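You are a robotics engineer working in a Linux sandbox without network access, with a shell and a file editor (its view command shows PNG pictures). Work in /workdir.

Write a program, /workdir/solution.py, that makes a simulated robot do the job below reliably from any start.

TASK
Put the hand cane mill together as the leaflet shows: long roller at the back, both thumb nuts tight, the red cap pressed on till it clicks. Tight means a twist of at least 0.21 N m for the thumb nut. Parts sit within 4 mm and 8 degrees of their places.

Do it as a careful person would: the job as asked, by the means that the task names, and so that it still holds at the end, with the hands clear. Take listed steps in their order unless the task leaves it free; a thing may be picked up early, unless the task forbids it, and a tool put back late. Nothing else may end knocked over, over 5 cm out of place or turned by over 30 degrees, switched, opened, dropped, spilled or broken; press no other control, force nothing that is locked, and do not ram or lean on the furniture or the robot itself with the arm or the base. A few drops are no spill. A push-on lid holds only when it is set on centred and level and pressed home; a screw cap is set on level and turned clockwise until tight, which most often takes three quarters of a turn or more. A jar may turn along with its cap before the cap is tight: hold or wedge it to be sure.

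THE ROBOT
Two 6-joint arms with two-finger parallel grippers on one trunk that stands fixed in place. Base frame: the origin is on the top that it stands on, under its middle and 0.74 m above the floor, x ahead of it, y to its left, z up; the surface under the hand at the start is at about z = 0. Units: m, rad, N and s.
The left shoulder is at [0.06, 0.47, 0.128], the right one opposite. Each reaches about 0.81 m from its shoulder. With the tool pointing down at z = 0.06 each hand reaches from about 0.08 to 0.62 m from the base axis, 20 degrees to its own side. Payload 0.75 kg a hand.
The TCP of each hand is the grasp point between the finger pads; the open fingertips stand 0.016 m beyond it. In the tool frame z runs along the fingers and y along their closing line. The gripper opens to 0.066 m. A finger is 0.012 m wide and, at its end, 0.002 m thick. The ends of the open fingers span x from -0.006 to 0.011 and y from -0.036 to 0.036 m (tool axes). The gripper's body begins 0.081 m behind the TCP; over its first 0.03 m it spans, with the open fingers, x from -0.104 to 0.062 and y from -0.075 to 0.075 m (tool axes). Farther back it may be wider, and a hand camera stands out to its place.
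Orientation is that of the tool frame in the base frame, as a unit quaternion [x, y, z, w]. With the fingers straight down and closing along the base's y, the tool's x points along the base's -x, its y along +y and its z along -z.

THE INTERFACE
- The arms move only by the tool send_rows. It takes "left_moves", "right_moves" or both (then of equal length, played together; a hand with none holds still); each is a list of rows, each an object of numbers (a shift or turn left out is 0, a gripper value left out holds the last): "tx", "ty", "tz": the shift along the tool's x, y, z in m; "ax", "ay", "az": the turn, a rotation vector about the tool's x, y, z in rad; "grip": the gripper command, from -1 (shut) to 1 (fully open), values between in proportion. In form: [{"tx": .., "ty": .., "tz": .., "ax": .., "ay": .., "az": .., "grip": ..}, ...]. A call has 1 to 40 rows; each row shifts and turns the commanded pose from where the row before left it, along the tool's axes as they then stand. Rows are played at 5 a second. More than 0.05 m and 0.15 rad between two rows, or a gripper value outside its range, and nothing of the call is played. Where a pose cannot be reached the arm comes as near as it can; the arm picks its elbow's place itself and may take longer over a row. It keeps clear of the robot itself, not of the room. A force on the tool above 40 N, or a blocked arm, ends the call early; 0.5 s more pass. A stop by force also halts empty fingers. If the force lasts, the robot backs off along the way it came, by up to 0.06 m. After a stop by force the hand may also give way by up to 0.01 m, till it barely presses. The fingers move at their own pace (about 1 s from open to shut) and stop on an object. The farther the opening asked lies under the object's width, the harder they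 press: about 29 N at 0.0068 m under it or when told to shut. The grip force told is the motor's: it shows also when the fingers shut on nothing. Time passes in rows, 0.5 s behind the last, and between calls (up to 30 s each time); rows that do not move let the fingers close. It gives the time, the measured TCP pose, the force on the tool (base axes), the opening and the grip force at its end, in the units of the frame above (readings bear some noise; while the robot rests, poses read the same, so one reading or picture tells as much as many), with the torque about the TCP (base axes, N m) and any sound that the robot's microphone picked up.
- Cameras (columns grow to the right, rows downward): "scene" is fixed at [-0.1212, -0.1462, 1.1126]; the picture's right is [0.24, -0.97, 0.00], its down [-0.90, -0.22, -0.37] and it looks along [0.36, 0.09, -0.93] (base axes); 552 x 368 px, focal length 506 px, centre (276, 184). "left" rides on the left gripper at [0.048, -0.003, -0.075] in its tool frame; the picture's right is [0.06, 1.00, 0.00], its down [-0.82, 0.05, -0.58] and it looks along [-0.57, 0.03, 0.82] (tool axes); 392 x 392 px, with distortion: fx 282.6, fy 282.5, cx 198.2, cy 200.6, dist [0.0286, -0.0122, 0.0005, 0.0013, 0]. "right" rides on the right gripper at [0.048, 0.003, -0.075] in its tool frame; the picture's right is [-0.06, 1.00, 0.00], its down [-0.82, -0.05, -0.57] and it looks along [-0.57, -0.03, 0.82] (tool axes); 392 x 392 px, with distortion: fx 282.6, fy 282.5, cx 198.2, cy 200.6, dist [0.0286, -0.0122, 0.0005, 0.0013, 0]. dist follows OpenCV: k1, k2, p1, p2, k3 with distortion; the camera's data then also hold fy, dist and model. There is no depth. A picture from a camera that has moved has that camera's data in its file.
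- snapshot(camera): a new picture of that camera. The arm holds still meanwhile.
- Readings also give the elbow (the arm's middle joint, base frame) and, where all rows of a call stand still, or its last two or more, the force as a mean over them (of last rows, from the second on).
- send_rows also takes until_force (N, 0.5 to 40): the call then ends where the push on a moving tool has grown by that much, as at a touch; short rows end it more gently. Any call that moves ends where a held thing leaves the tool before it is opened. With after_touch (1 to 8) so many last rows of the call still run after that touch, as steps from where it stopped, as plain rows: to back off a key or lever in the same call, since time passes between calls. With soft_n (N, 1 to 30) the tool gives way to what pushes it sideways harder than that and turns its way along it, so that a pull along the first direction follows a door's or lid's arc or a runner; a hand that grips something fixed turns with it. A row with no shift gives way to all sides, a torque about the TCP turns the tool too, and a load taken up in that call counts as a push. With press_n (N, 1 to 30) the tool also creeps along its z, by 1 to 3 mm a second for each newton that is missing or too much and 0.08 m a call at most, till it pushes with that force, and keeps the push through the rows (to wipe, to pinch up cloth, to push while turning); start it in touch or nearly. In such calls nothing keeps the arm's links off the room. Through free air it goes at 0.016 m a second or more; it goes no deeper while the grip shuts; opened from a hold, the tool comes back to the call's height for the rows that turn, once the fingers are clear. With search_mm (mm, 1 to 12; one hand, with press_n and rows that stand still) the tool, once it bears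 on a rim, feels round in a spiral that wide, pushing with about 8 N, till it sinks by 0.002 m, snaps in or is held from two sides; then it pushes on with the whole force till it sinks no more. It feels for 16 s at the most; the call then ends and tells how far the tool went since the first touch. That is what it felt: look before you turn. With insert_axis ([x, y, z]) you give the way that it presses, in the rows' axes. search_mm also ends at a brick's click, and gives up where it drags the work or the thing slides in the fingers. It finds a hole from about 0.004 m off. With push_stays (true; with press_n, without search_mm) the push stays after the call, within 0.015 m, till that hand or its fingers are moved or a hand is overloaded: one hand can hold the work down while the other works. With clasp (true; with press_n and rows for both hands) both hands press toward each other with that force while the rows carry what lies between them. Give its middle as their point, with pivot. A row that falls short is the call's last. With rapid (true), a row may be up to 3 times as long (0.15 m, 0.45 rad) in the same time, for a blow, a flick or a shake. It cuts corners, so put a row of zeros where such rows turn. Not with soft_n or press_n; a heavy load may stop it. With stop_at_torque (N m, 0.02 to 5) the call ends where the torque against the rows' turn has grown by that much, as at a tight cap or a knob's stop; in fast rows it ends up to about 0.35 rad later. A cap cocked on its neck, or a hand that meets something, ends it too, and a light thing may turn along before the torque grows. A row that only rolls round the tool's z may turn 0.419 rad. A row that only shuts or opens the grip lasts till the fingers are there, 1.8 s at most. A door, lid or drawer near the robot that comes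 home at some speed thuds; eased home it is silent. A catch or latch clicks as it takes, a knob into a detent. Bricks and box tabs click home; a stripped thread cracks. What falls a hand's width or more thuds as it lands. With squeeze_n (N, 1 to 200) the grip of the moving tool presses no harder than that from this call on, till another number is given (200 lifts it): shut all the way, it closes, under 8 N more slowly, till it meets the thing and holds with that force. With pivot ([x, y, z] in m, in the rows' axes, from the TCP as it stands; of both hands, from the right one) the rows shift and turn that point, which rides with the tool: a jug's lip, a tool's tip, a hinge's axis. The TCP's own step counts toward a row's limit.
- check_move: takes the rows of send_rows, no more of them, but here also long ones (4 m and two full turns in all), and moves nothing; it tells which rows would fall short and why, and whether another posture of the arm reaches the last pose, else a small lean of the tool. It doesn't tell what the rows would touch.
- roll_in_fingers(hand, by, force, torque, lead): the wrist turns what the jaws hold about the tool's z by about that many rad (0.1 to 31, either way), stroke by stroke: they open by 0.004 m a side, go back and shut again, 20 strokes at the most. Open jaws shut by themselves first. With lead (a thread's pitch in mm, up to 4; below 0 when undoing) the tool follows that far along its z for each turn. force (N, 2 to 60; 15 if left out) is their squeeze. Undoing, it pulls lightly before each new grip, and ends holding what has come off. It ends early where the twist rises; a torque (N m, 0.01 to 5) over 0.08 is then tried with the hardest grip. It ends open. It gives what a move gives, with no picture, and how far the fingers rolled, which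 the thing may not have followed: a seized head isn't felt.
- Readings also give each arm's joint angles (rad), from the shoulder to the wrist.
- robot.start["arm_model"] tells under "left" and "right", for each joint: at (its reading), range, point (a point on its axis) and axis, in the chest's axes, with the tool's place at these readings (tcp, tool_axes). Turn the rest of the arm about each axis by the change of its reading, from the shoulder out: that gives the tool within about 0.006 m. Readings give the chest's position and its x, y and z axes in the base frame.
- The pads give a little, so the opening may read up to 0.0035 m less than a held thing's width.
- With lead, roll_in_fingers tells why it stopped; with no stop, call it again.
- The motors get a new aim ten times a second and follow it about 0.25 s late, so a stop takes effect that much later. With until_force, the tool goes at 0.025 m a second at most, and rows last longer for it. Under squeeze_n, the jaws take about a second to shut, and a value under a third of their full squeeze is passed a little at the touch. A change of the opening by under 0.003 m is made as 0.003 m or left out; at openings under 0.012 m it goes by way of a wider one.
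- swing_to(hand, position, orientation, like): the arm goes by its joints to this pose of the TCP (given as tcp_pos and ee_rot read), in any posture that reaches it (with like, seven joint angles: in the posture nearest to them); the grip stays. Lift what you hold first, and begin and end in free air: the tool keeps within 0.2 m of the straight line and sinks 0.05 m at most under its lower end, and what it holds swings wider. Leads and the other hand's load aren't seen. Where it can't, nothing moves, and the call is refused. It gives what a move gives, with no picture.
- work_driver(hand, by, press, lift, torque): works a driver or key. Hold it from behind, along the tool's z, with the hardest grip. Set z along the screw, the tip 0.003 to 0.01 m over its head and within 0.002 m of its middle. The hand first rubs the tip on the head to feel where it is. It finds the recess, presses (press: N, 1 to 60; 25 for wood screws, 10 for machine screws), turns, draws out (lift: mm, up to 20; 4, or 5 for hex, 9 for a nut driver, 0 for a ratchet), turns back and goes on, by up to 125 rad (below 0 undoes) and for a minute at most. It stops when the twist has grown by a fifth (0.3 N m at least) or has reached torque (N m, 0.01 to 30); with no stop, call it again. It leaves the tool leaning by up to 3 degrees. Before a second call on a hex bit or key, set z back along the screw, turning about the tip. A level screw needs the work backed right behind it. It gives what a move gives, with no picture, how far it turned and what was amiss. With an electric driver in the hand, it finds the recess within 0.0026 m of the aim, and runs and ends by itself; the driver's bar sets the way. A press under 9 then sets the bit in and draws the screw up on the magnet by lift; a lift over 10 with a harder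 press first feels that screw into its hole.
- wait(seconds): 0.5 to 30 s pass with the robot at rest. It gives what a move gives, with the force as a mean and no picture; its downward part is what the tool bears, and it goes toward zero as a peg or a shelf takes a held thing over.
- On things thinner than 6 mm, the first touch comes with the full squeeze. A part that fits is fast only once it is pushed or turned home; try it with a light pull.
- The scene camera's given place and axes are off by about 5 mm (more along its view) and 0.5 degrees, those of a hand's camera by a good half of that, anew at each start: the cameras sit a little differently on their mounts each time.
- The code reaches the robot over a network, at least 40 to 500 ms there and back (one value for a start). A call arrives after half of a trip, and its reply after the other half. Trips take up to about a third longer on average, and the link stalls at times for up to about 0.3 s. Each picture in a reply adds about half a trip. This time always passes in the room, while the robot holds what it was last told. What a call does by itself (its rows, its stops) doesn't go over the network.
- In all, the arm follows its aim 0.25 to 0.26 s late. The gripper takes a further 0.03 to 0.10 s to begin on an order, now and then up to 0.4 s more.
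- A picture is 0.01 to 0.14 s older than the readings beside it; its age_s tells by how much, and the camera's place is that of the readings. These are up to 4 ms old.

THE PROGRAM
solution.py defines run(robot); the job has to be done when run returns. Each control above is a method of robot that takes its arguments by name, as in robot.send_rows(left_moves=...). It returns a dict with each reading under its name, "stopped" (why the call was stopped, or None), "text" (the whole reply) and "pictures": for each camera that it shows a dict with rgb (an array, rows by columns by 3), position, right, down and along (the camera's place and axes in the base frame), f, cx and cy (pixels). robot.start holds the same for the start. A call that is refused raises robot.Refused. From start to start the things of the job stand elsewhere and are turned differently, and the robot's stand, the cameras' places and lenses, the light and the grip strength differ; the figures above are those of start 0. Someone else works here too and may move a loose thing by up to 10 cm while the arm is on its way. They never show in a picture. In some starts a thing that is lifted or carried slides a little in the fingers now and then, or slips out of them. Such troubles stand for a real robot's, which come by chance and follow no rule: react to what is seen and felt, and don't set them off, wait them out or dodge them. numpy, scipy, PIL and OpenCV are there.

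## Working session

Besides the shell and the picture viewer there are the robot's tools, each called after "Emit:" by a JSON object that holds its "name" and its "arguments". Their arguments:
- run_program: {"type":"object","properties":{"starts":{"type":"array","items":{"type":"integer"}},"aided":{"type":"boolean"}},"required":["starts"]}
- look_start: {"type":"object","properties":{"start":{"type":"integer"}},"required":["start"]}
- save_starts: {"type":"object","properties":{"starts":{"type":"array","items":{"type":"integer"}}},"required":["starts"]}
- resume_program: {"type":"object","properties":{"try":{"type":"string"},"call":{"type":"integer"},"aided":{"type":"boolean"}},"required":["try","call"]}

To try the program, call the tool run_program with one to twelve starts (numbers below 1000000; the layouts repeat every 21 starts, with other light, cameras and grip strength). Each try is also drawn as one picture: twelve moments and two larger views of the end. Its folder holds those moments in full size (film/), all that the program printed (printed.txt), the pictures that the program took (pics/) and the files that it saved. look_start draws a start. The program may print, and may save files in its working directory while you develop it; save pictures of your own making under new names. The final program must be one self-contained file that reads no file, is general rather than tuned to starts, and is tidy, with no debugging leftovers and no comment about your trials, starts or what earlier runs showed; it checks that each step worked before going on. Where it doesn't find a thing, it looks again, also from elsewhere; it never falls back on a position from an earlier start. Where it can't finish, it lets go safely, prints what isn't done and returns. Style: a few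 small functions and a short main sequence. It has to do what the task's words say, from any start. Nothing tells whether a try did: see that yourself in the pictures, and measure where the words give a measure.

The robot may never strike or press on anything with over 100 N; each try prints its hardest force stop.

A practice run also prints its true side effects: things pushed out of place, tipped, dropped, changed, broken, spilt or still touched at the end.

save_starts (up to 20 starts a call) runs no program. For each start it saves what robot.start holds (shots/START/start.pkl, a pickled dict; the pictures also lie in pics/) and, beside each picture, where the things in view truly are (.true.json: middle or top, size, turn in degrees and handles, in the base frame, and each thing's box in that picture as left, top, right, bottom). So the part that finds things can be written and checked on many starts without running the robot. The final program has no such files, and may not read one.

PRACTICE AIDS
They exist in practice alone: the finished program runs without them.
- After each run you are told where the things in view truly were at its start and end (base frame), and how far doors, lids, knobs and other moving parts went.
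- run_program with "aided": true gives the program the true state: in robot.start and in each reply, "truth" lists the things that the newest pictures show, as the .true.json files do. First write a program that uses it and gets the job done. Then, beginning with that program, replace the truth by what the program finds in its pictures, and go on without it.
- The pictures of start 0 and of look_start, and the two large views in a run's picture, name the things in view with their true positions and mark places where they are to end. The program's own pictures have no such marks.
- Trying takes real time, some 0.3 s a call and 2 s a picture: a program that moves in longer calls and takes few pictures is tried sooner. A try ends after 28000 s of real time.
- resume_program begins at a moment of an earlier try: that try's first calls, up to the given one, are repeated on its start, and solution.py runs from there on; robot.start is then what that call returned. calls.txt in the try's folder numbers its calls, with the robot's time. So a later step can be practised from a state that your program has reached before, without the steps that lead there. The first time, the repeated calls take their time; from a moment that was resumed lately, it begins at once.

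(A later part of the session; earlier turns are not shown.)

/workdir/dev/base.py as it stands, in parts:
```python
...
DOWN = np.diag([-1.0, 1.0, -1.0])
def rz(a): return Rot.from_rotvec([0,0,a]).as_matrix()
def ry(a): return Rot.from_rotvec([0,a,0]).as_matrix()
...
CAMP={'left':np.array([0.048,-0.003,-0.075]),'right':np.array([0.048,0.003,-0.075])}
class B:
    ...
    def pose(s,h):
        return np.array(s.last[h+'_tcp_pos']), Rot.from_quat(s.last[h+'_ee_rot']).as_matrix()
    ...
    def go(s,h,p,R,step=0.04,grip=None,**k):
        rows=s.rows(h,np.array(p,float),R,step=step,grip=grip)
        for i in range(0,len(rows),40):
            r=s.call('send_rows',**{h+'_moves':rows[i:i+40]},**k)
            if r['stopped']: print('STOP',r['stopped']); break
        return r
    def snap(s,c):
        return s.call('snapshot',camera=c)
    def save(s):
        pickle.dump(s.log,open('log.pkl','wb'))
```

Emit:
{"name": "run_program", "arguments": {"starts": [0], "aided": true}}

```text
start 0: the program ran to its end; ended at 15 s after 20 calls; force stops 0; side effects: none; picture: runs/003_start0/film.png
truly, at the start (base frame, m): mill foot middle [0.211, -0.147, 0.061], turned -79.0 degrees; bush middle [0.204, 0.373, 0.011], turned -154.0 degrees; long roller middle [0.32, 0.213, 0.07], turned -108.0 degrees; bush middle [0.341, 0.033, 0.011], turned -166.0 degrees; short roller middle [0.407, 0.332, 0.052], turned -135.0 degrees; gear middle [0.41, -0.113, 0.008], turned -144.0 degrees; bush middle [0.213, 0.056, 0.011], turned -115.0 degrees; short roller middle [0.428, -0.056, 0.022], turned 0.0 degrees; gear middle [0.274, -0.5, 0.008], turned 49.0 degrees; spacer middle [0.191, 0.113, 0.034], turned 53.0 degrees; spacer middle [0.495, -0.164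, 0.034], turned -107.0 degrees; strainer cup middle [0.305, 0.145, 0.015], turned 32.0 degrees; bearing plate middle [0.383, -0.403, 0.018], turned -81.0 degrees; crank middle [0.478, -0.345, 0.032], turned 88.0 degrees; thumb nut middle [0.166, -0.34, 0.008], turned 121.0 degrees; thumb nut middle [0.194, -0.453, 0.008], turned 106.0 degrees
truly, at the end (base frame, m): mill foot middle [0.211, -0.147, 0.061], turned -79.0 degrees; bush middle [0.204, 0.373, 0.011], turned -154.0 degrees; long roller middle [0.32, 0.213, 0.07], turned -108.0 degrees; drive gear middle [0.188, -0.615, 0.012], turned 131.0 degrees; bush middle [0.341, 0.033, 0.011], turned -166.0 degrees; short roller middle [0.407, 0.332, 0.052], turned -135.0 degrees; gear middle [0.41, -0.113, 0.008], turned -144.0 degrees; bush middle [0.213, 0.056, 0.011], turned -115.0 degrees; short roller middle [0.428, -0.056, 0.022], turned 0.0 degrees; gear middle [0.274, -0.5, 0.008], turned 49.0 degrees; spacer middle [0.191, 0.113, 0.034], turned 53.0 degrees; spacer middle [0.495, -0.164, 0.034], turned -107.0 degrees; strainer cup middle [0.305, 0.145, 0.015], turned 32.0 degrees; bearing plate middle [0.383, -0.403, 0.018], turned -81.0 degrees; crank middle [0.478, -0.345, 0.032], turned 88.0 degrees; thumb nut middle [0.166, -0.34, 0.008], turned 121.0 degrees
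p_z': [0.0, 0.03]}, {'name': 'bearing plate', 'centre': [0.383, -0.403, 0.018], 'size': [0.246, 0.054, 0.008], 'yaw': -81.0, 'tilt': 0, 'foot_top_z': [0.014, 0.022]}, {'name': 'crank', 'centre': [0.478, -0.345, 0.032], 'size': [0.101, 0.028, 0.063], 'yaw': 88.0, 'tilt': 0, 'foot_top_z': [0.0, 0.063]}, {'name': 'thumb nut', 'centre': [0.166, -0.34, 0.008], 'size': [0.032, 0.032, 0.016], 'yaw': 121.0, 'tilt': 0, 'foot_top_z': [0.0, 0.016]}, {'name': 'thumb nut', 'centre': [0.194, -0.453, 0.008], 'size': [0.032, 0.032, 0.016], 'yaw': 106.0, 'tilt': 0, 'foot_top_z': [0.0, 0.016]}]
time_s: 1.6
left_tcp_pos: [0.2882, 0.0207, 0.2184]
left_ee_rot: [0.001, 1.0, 0.007, -0.003]
left_contact_force: [2.6, -4.9, 2.3]
left_torque: [0.11, 0.11, 0.01]
left_grip_width: 0.0659
left_grip_force: 0.0
left_joint angles: [1.101, 0.588, 0.0, 0.735, 0.0, 1.834, 1.098]
left_elbow: [0.1581, 0.2772, 0.3441]
right_tcp_pos: [0.3507, -0.4503, 0.2945]
right_ee_rot: [0.003, 1.0, 0.003, -0.008]
right_contact_force: [0.9, -0.7, -3.2]
right_torque: [-0.04, -0.13, -0.04]
right_grip_width: 0.0659
right_grip_force: 0.0
right_joint angles: [0.065, -0.194, 0.0, 1.564, 0.005, 1.789, 0.07]
right_elbow: [0.0601, -0.4699, 0.4339]
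right joints allow a turn about the tool's z of: [2.967, -2.967]
chest position: [-0.0001, -0.0001, 0.1282]
chest axes: [[1.0, 0.0, 0.0], [0.0, 1.0, 0.0], [0.0, 0.0, 1.0]]
dict_keys(['stopped', 'text', 'time_s', 'left_tcp_pos', 'left_ee_rot', 'left_contact_force', 'left_torque', 'left_grip_width', 'left_grip_force', 'left_joint angles', 'left_elbow', 'right_tcp_pos', 'right_ee_rot', 'right_contact_force', 'right_torque', 'right_grip_width', 'right_grip_force', 'right_joint angles', 'right_elbow', "right joints allow a turn about the tool's z of", 'chest position', 'chest axes', 'truth', 'pictures']) dict_keys([])
[0.62, 0.04, 0.25] [0.3535, 0.0279, 0.225] [-1.2, 2.5, -0.3] 2.7
[0.62, -0.08, 0.25] [0.3542, 0.027, 0.2245] [0.5, 0.6, 0.4] 3.8
[0.62, -0.2, 0.25] [0.3542, 0.0269, 0.2245] [-0.2, -0.1, 0.3] 4.8
[0.57, 0.04, 0.18] [0.3634, 0.0297, 0.2231] [-2.4, 3.6, -0.4] 5.9
[0.57, -0.08, 0.18] [0.3646, 0.0285, 0.2243] [0.4, -0.2, 1.3] 7.1
[0.57, -0.2, 0.18] [0.365, 0.028, 0.2227] [0.5, -0.1, 1.1] 8.2
[0.52, 0.04, 0.11] [0.4808, 0.0384, 0.1344] [-0.7, -0.6, 1.0] 9.9
[0.52, -0.08, 0.11] [0.4819, 0.037, 0.1291] [0.6, 0.3, -0.4] 11.1
[0.52, -0.2, 0.11] [0.4811, 0.0365, 0.1313] [-1.0, 0.8, 0.5] 12.2
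taken
dict_keys(['stopped', 'text', 'taken', 'truth', 'pictures']) dict_keys(['left'])
```

```bash
cd /workdir; ls runs/003_start0 runs/003_start0/*/; head -c 1200 runs/003_start0/printed.txt; echo; cat runs/003_start0/calls.txt | cut -c1-300; python3 - <<'E'
import pickle
L=pickle.load(open('runs/003_start0/log.pkl','rb'))
for n,k,r in L[1:5]:
    print(n,len(k.get('left_moves',[])));print(r['text'])
E
```

```text
runs/003_start0:
calls.txt
film
film.png
log.pkl
pics
printed.txt
solution.py

runs/003_start0/film/:
00_0s.png
01_0s.png
02_6s.png
03_6s.png
04_6s.png
05_6s.png
06_11s.png
07_11s.png
08_11s.png
09_11s.png
10_15s.png
11_15s.png

runs/003_start0/pics/:
000_left.json
000_left.png
000_right.json
000_right.png
000_scene.json
000_scene.png
003_left.json
003_left.png
005_left.json
005_left.png
007_left.json
007_left.png
010_left.json
010_left.png
012_left.json
012_left.png
014_left.json
014_left.png
016_left.json
016_left.png
019_left.json
019_left.png
021_left.json
021_left.png
/workdir/runs/003_start0 ['.link', 'solution.py', 'printed.txt', 'pics'] True
['Refused', 'start']
[{'name': 'mill foot', 'centre': [0.211, -0.147, 0.061], 'size': [0.27, 0.138, 0.121], 'yaw': -79.0, 'tilt': 0, 'foot_top_z': [0.0, 0.121]}, {'name': 'bush', 'centre': [0.204, 0.373, 0.011], 'size': [0.032, 0.032, 0.022], 'yaw': -154.0, 'tilt': 0, 'foot_top_z': [0.0, 0.023]}, {'name': 'long roller', 'centre': [0.32, 0.213, 0.07], 'size': [0.044, 0.044, 0.139], 'yaw': -108.0, 'tilt': 0, 'foot_top_z': [0.0, 0.14]}, {'name': 'bush', 'centre': [0.341, 0.033, 0.011], 'size': [0.032, 0.032, 0.022], 'yaw': -166.0, 'tilt': 0, 'foot_top_z': [0.0, 0.023]}, {'name': 'short roller', 'centre': [0.407, 0.332, 0.052], 'size': [0.044, 0.044, 0.104], 'yaw': -135.0, 'tilt': 0, 'foot_top_z': [0.0, 0.104]}, {'name':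 'gear', 'centre': [0.41, -0.113, 0.008], 'size': [0.052, 0.052, 0.015], 'yaw': -144.0, 'tilt': 0, 'foot_top_z': [0.0, 0.015]}, {'name': 'bush', 'centre': [0.213, 0.056, 0.011], 'size': [0.032, 0.032, 0.022], 'yaw': -115.0, 'tilt': 0, 'foot_top_z': [0.0, 0.023]}, {'name': 'short roller', 'centre': [0.428, -0.056, 0.022], 'size': [0.044, 0.044, 0.104], 'yaw': 0.0, 'tilt': 90, 'foot_top_z': [-0.
1 1.6 s send_rows
2 2.7 s send_rows
3 2.8 s snapshot
4 3.8 s send_rows
5 3.9 s snapshot
6 4.8 s send_rows
7 5.0 s snapshot
8 5.9 s send_rows
9 6.1 s snapshot
10 7.1 s send_rows
11 7.2 s snapshot
12 8.2 s send_rows
13 8.3 s snapshot
14 9.9 s send_rows
15 10.1 s snapshot
16 11.1 s send_rows
17 11.3 s snapshot
18 12.2 s send_rows
19 12.4 s snapshot
20 14.8 s send_rows
send_rows 9
time_s: 2.7
left_tcp_pos: [0.3535, 0.0279, 0.225]
left_ee_rot: [-0.002, 1.0, 0.006, 0.022]
left_contact_force: [-1.2, 2.5, -0.3]
left_torque: [-0.07, -0.02, -0.04]
left_grip_width: 0.0659
left_grip_force: 0.0
left_joint angles: [1.0, 0.846, 0.0, 0.23, -0.047, 2.053, 0.981]
left_elbow: [0.2031, 0.2478, 0.2822]
left hand out of reach, approached as far as the arm can: row 2 (row 2: the arm is stretched; short by 0.01 m and 0.0 rad)
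right_tcp_pos: [0.3506, -0.4503, 0.2949]
right_ee_rot: [0.003, 1.0, 0.003, -0.007]
right_contact_force: [1.1, 0.0, -2.6]
right_torque: [-0.06, -0.1, -0.02]
right_grip_width: 0.0659
right_grip_force: 0.0
right_joint angles: [0.063, -0.195, 0.0, 1.562, 0.007, 1.789, 0.07]
right_elbow: [0.0601, -0.4699, 0.4339]
left joints allow a turn about the tool's z of: [4.014, -2.094]
chest position: [-0.0001, -0.0001, 0.1282]
chest axes: [[1.0, 0.0, 0.0], [0.0, 1.0, 0.0], [0.0, 0.0, 1.0]]
snapshot 0
taken
send_rows 8
time_s: 3.8
left_tcp_pos: [0.3542, 0.027, 0.2245]
left_ee_rot: [-0.002, 1.0, 0.006, 0.025]
left_contact_force: [0.5, 0.6, 0.4]
left_torque: [0.12, 0.11, -0.04]
left_grip_width: 0.0659
left_grip_force: 0.1
left_joint angles: [1.004, 0.853, 0.0, 0.22, -0.052, 2.054, 0.981]
left_elbow: [0.203, 0.247, 0.2809]
left hand out of reach, approached as far as the arm can: row 1 (row 1: the arm is stretched; short by 0.035 m and 0.035 rad)
right_tcp_pos: [0.3506, -0.4503, 0.2953]
right_ee_rot: [0.003, 1.0, 0.003, -0.006]
right_contact_force: [0.6, 0.7, -2.5]
right_torque: [-0.02, -0.04, 0.0]
right_grip_width: 0.0659
right_grip_force: 0.1
right_joint angles: [0.063, -0.195, 0.0, 1.562, 0.007, 1.789, 0.07]
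right_elbow: [0.0601, -0.4699, 0.4339]
left joints allow a turn about the tool's z of: [4.014, -2.094]
chest position: [-0.0001, -0.0001, 0.1282]
chest axes: [[1.0, 0.0, 0.0], [0.0, 1.0, 0.0], [0.0, 0.0, 1.0]]
snapshot 0
taken
```

View /workdir/runs/003_start0/film.png

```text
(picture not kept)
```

```bash
cd /workdir; cat >> dev/base.py <<'E'
SH={'left':np.array([0.06,0.47,0.128]),'right':np.array([0.06,-0.47,0.128])}
def reach(h,p,R):
    return np.linalg.norm(np.array(p)-0.2*R[:,2]-SH[h])
def look_pose(h,target,dist,az,el):
    """camera at dist from target, looking along azimuth az, el rad from the vertical"""
    R=rz(az)@ry(-(el-0.61))@DOWN
    d=R@np.array([-0.573,0,0.819])
    cam=np.array(target)-dist*d
    return cam-R@CAMP[h],R
E
cat > solution.py <<'E'
import sys; sys.path.insert(0,'/workdir/dev')
from base import *
def run(robot):
    b=B(robot)
    r=b.go('left',[0.3,0.35,0.3],DOWN)
    h='right'
    for s in (0.06,0.15,0.24):
        for y in (-0.27,-0.17,-0.07,0.03):
            t=np.array([0.555+0.6*s,y,0.8*s])
            for az in np.arange(0,1.0,0.1):
                p,R=look_pose(h,t,0.17,az,1.0)
                if reach(h,p,R)<0.595: break
            else:
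                for d in np.arange(0.17,0.4,0.01):
                    p,R=look_pose(h,t,d,0.6,1.1)
                    if reach(h,p,R)<0.595: break
            p[2]=max(p[2],0.1)
            r=b.go(h,p,R)
            print(p,r[h+'_tcp_pos'],az)
            b.snap(h)
    b.save()
E
```

```text
(no output)
```

Emit:
{"name": "run_program", "arguments": {"starts": [0]}}

```text
start 0: the program ran to its end; ended at 24 s after 25 calls; force stops 0; side effects: none; picture: runs/004_start0/film.png
truly, at the start (base frame, m): mill foot middle [0.211, -0.147, 0.061], turned -79.0 degrees; bush middle [0.204, 0.373, 0.011], turned -154.0 degrees; long roller middle [0.32, 0.213, 0.07], turned -108.0 degrees; bush middle [0.341, 0.033, 0.011], turned -166.0 degrees; short roller middle [0.407, 0.332, 0.052], turned -135.0 degrees; gear middle [0.41, -0.113, 0.008], turned -144.0 degrees; bush middle [0.213, 0.056, 0.011], turned -115.0 degrees; short roller middle [0.428, -0.056, 0.022], turned 0.0 degrees; gear middle [0.274, -0.5, 0.008], turned 49.0 degrees; spacer middle [0.191, 0.113, 0.034], turned 53.0 degrees; spacer middle [0.495, -0.164, 0.034], turned -107.0 degrees; strainer cup middle [0.305, 0.145, 0.015], turned 32.0 degrees; bearing plate middle [0.383, -0.403, 0.018], turned -81.0 degrees; crank middle [0.478, -0.345, 0.032], turned 88.0 degrees; thumb nut middle [0.166, -0.34, 0.008], turned 121.0 degrees; thumb nut middle [0.194, -0.453, 0.008], turned 106.0 degrees
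truly, at the end (base frame, m): mill foot middle [0.211, -0.147, 0.061], turned -79.0 degrees; bush middle [0.204, 0.373, 0.011], turned -154.0 degrees; long roller middle [0.32, 0.213, 0.07], turned -108.0 degrees; drive gear middle [0.188, -0.615, 0.012], turned 131.0 degrees; bush middle [0.341, 0.033, 0.011], turned -166.0 degrees; short roller middle [0.407, 0.332, 0.052], turned -135.0 degrees; gear middle [0.41, -0.113, 0.008], turned -144.0 degrees; bush middle [0.213, 0.056, 0.011], turned -115.0 degrees; short roller middle [0.428, -0.056, 0.022], turned 0.0 degrees; spacer middle [0.191, 0.113, 0.034], turned 53.0 degrees; spacer middle [0.495, -0.164, 0.034], turned -107.0 degrees; strainer cup middle [0.305, 0.145, 0.015], turned 32.0 degrees; bearing plate middle [0.383, -0.403, 0.018], turned -81.0 degrees; crank middle [0.478, -0.345, 0.032], turned 88.0 degrees; thumb nut middle [0.166, -0.34, 0.008], turned 121.0 degrees; thumb nut middle [0.194, -0.453, 0.008], turned 106.0 degrees
[ 0.52088074 -0.273       0.1       ] [0.5197, -0.2697, 0.1057] 0.0
[ 0.52088074 -0.173       0.1       ] [0.5186, -0.1777, 0.0937] 0.0
[ 0.52088074 -0.073       0.1       ] [0.5228, -0.0723, 0.0992] 0.0
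[ 0.53176405 -0.01416038  0.1       ] [0.5324, -0.0127, 0.0996] 0.9
[ 0.57488074 -0.273       0.1606218 ] [0.5787, -0.2734, 0.1485] 0.0
[ 0.57488074 -0.173       0.1606218 ] [0.5688, -0.1729, 0.1709] 0.0
[ 0.58576405 -0.11416038  0.15341861] [0.5873, -0.115, 0.1533] 0.9
[ 0.53428675 -0.0493779   0.18512595] [0.5341, -0.0486, 0.182] 0.9
[ 0.63976405 -0.31416038  0.22541861] [0.6399, -0.3201, 0.2271] 0.9
[ 0.61770235 -0.2292536   0.23900747] [0.6142, -0.2255, 0.2399] 0.9
[ 0.56622505 -0.16447112  0.27071481] [0.569, -0.1633, 0.2535] 0.9
[ 0.49268605 -0.11478185  0.31601101] [0.4924, -0.1129, 0.3177] 0.9
```

```bash
cd /workdir; cat > dev/mont.py <<'E'
import cv2, numpy as np, sys, glob
def mont(files,out='/tmp/a.png',cols=4,scale=1.0,flip=True):
    ims=[]
    for f in files:
        im=cv2.imread(f) if isinstance(f,str) else f
        if flip and im.shape[0]==im.shape[1]: im=im[::-1,::-1].copy()
        im=cv2.resize(im,None,fx=scale,fy=scale,interpolation=cv2.INTER_CUBIC)
        if isinstance(f,str): cv2.putText(im,f.split('/')[-1][:-4],(4,14),0,0.5,(0,255,255),1)
        ims.append(im)
    H=max(i.shape[0] for i in ims);W=max(i.shape[1] for i in ims)
    ims=[cv2.copyMakeBorder(i,0,H-i.shape[0],0,W-i.shape[1],0) for i in ims]
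    while len(ims)%cols: ims.append(ims[0]*0)
    cv2.imwrite(out,np.vstack([np.hstack(ims[i:i+cols]) for i in range(0,len(ims),cols)]))
if __name__=='__main__':
    mont(sys.argv[3:],cols=int(sys.argv[1]),scale=float(sys.argv[2]))
E
python3 dev/mont.py 4 1.25 $(ls runs/004_start0/pics/*right.png | tail -12)
```

```text
(no output)
```

View /tmp/a.png

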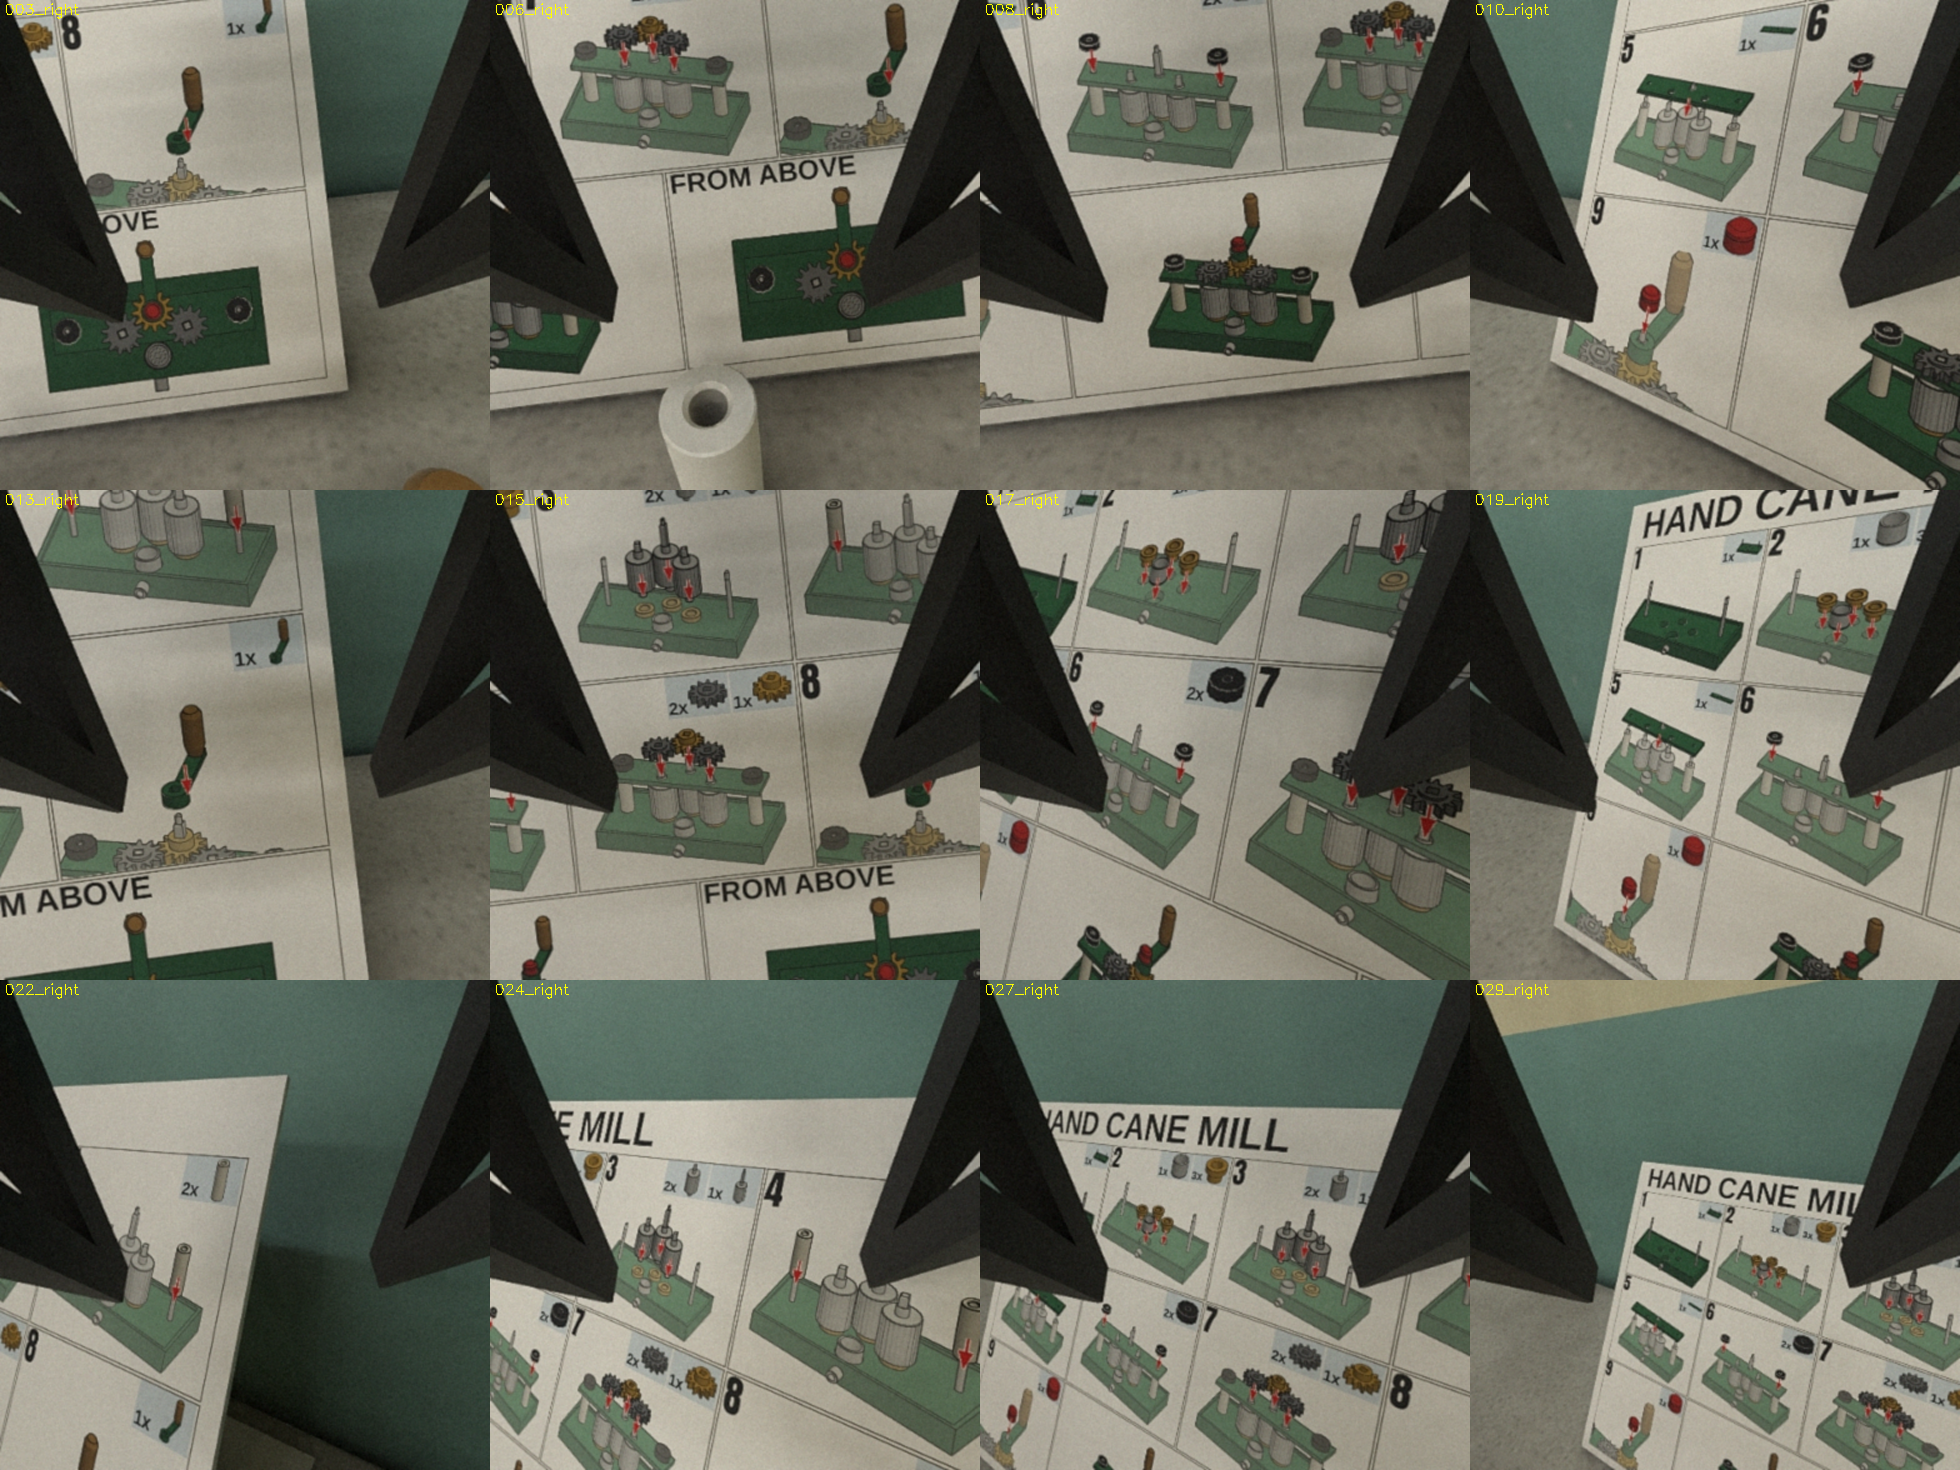

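```bash
cd /workdir; cat > solution.py <<'E'
import sys; sys.path.insert(0,'/workdir/dev')
from base import *
def run(robot):
    b=B(robot)
    def views(h,t,specs):
        t=np.array(t); az0=np.arctan2(t[1]-SH[h][1],t[0]-SH[h][0])
        for d,az,el in specs:
            p,R=look_pose(h,t,d,az0+az,el)
            if reach(h,p,R)>0.6: print('skip',t,d,az,el); continue
            p0,R0=b.pose(h)
            if np.linalg.norm(p0-p)>0.12:
                b.go(h,[p0[0],p0[1],0.2],R0); b.go(h,[p[0],p[1],0.2],R)
            b.go(h,p,R); b.snap(h)
    b.go('left',[0.3,0.35,0.3],DOWN)
    h='right'
    views(h,[0.211,-0.147,0.03],[(0.30,0,0.1),(0.30,-0.8,0.3),(0.3,0.8,0.3),(0.25,0,0.6),(0.25,-0.9,0.7),(0.15,-0.9,0.3),(0.15,-0.9,0.7),(0.15,1.3,0.7)])
    views(h,[0.211,-0.147-0.1,0.1],[(0.12,0,0.7),(0.12,0,1.2)])
    views(h,[0.166,-0.34,0.01],[(0.115,0,0.2),(0.115,0,0.8)])
    views(h,[0.274,-0.5,0.01],[(0.115,0,0.2),(0.115,0,0.9)])
    views(h,[0.188,-0.615,0.01],[(0.115,0,0.2),(0.115,0,0.9)])
    views(h,[0.383,-0.403,0.02],[(0.25,0,0.1),(0.13,0,0.2),(0.13,0,0.9)])
    views(h,[0.478,-0.345,0.03],[(0.15,0,0.2),(0.15,0,0.9)])
    views(h,[0.428,-0.056,0.022],[(0.15,-0.3,0.5)])
    b.go(h,[0.35,-0.3,0.25],DOWN)
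    h='left'
    views(h,[0.204,0.373,0.011],[(0.115,0,0.2),(0.115,0,1.0)])
    views(h,[0.25,0.28,0.011],[(0.115,0,0.2),(0.115,0,1.0)])
    views(h,[0.305,0.145,0.015],[(0.12,0.,0.2),(0.12,-0.8,1.0)])
    views(h,[0.32,0.213,0.08],[(0.18,0,1.3),(0.13,0,1.3)])
    views(h,[0.32,0.213,0.13],[(0.11,0,0.3),(0.11,0,1.2)])
    views(h,[0.407,0.332,0.06],[(0.14,0,1.3)])
    views(h,[0.191,0.113,0.05],[(0.12,0,0.3),(0.12,0,1.2)])
    views(h,[0.428,-0.056,0.022],[(0.15,0,1.2)])
    b.save()
E
```

```text
(no output)
```

Emit:
{"name": "run_program", "arguments": {"starts": [0]}}

```text
start 0: the program ran to its end; ended at 127 s after 100 calls; force stops 1, the hardest at 44 N; side effects: none; picture: runs/005_start0/film.png
truly, at the start (base frame, m): mill foot middle [0.211, -0.147, 0.061], turned -79.0 degrees; bush middle [0.204, 0.373, 0.011], turned -154.0 degrees; long roller middle [0.32, 0.213, 0.07], turned -108.0 degrees; bush middle [0.341, 0.033, 0.011], turned -166.0 degrees; short roller middle [0.407, 0.332, 0.052], turned -135.0 degrees; gear middle [0.41, -0.113, 0.008], turned -144.0 degrees; bush middle [0.213, 0.056, 0.011], turned -115.0 degrees; short roller middle [0.428, -0.056, 0.022], turned 0.0 degrees; gear middle [0.274, -0.5, 0.008], turned 49.0 degrees; spacer middle [0.191, 0.113, 0.034], turned 53.0 degrees; spacer middle [0.495, -0.164, 0.034], turned -107.0 degrees; strainer cup middle [0.305, 0.145, 0.015], turned 32.0 degrees; bearing plate middle [0.383, -0.403, 0.018], turned -81.0 degrees; crank middle [0.478, -0.345, 0.032], turned 88.0 degrees; thumb nut middle [0.166, -0.34, 0.008], turned 121.0 degrees; thumb nut middle [0.194, -0.453, 0.008], turned 106.0 degrees
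truly, at the end (base frame, m): mill foot middle [0.211, -0.148, 0.061], turned -80.0 degrees; bush middle [0.204, 0.373, 0.011], turned -154.0 degrees; long roller middle [0.266, 0.13, 0.022], turned -15.0 degrees; bush middle [0.341, 0.033, 0.011], turned -166.0 degrees; short roller middle [0.407, 0.332, 0.052], turned -135.0 degrees; gear middle [0.41, -0.113, 0.008], turned -144.0 degrees; bush middle [0.213, 0.056, 0.011], turned -115.0 degrees; short roller middle [0.428, -0.056, 0.022], turned 0.0 degrees; gear middle [0.274, -0.5, 0.008], turned 49.0 degrees; spacer middle [0.191, 0.113, 0.034], turned 53.0 degrees; spacer middle [0.495, -0.164, 0.034], turned -107.0 degrees; strainer cup middle [0.247, 0.013, 0.015], turned 37.0 degrees; bearing plate middle [0.383, -0.403, 0.018], turned -81.0 degrees; crank middle [0.478, -0.345, 0.032], turned 88.0 degrees; thumb nut middle [0.166, -0.34, 0.008], turned 121.0 degrees; thumb nut middle [0.194, -0.453, 0.008], turned 106.0 degrees
STOP stopped in row 8 (right hand): the force on the tool passed its limit at 44 N (the readings are from after the stop); the commanded pose is now the measured one
```

```bash
cd /workdir; python3 dev/mont.py 4 1.25 $(ls runs/005_start0/pics/*right.png | tail -n +2| head -12); cp /tmp/a.png /tmp/a1.png;  python3 dev/mont.py 4 1.25 $(ls runs/005_start0/pics/*right.png | tail -n +14); cp /tmp/a.png /tmp/a2.png;python3 dev/mont.py 4 1.25 $(ls runs/005_start0/pics/*left.png | tail -n +2); cp /tmp/a.png /tmp/a3.png
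```

```text
(no output)
```

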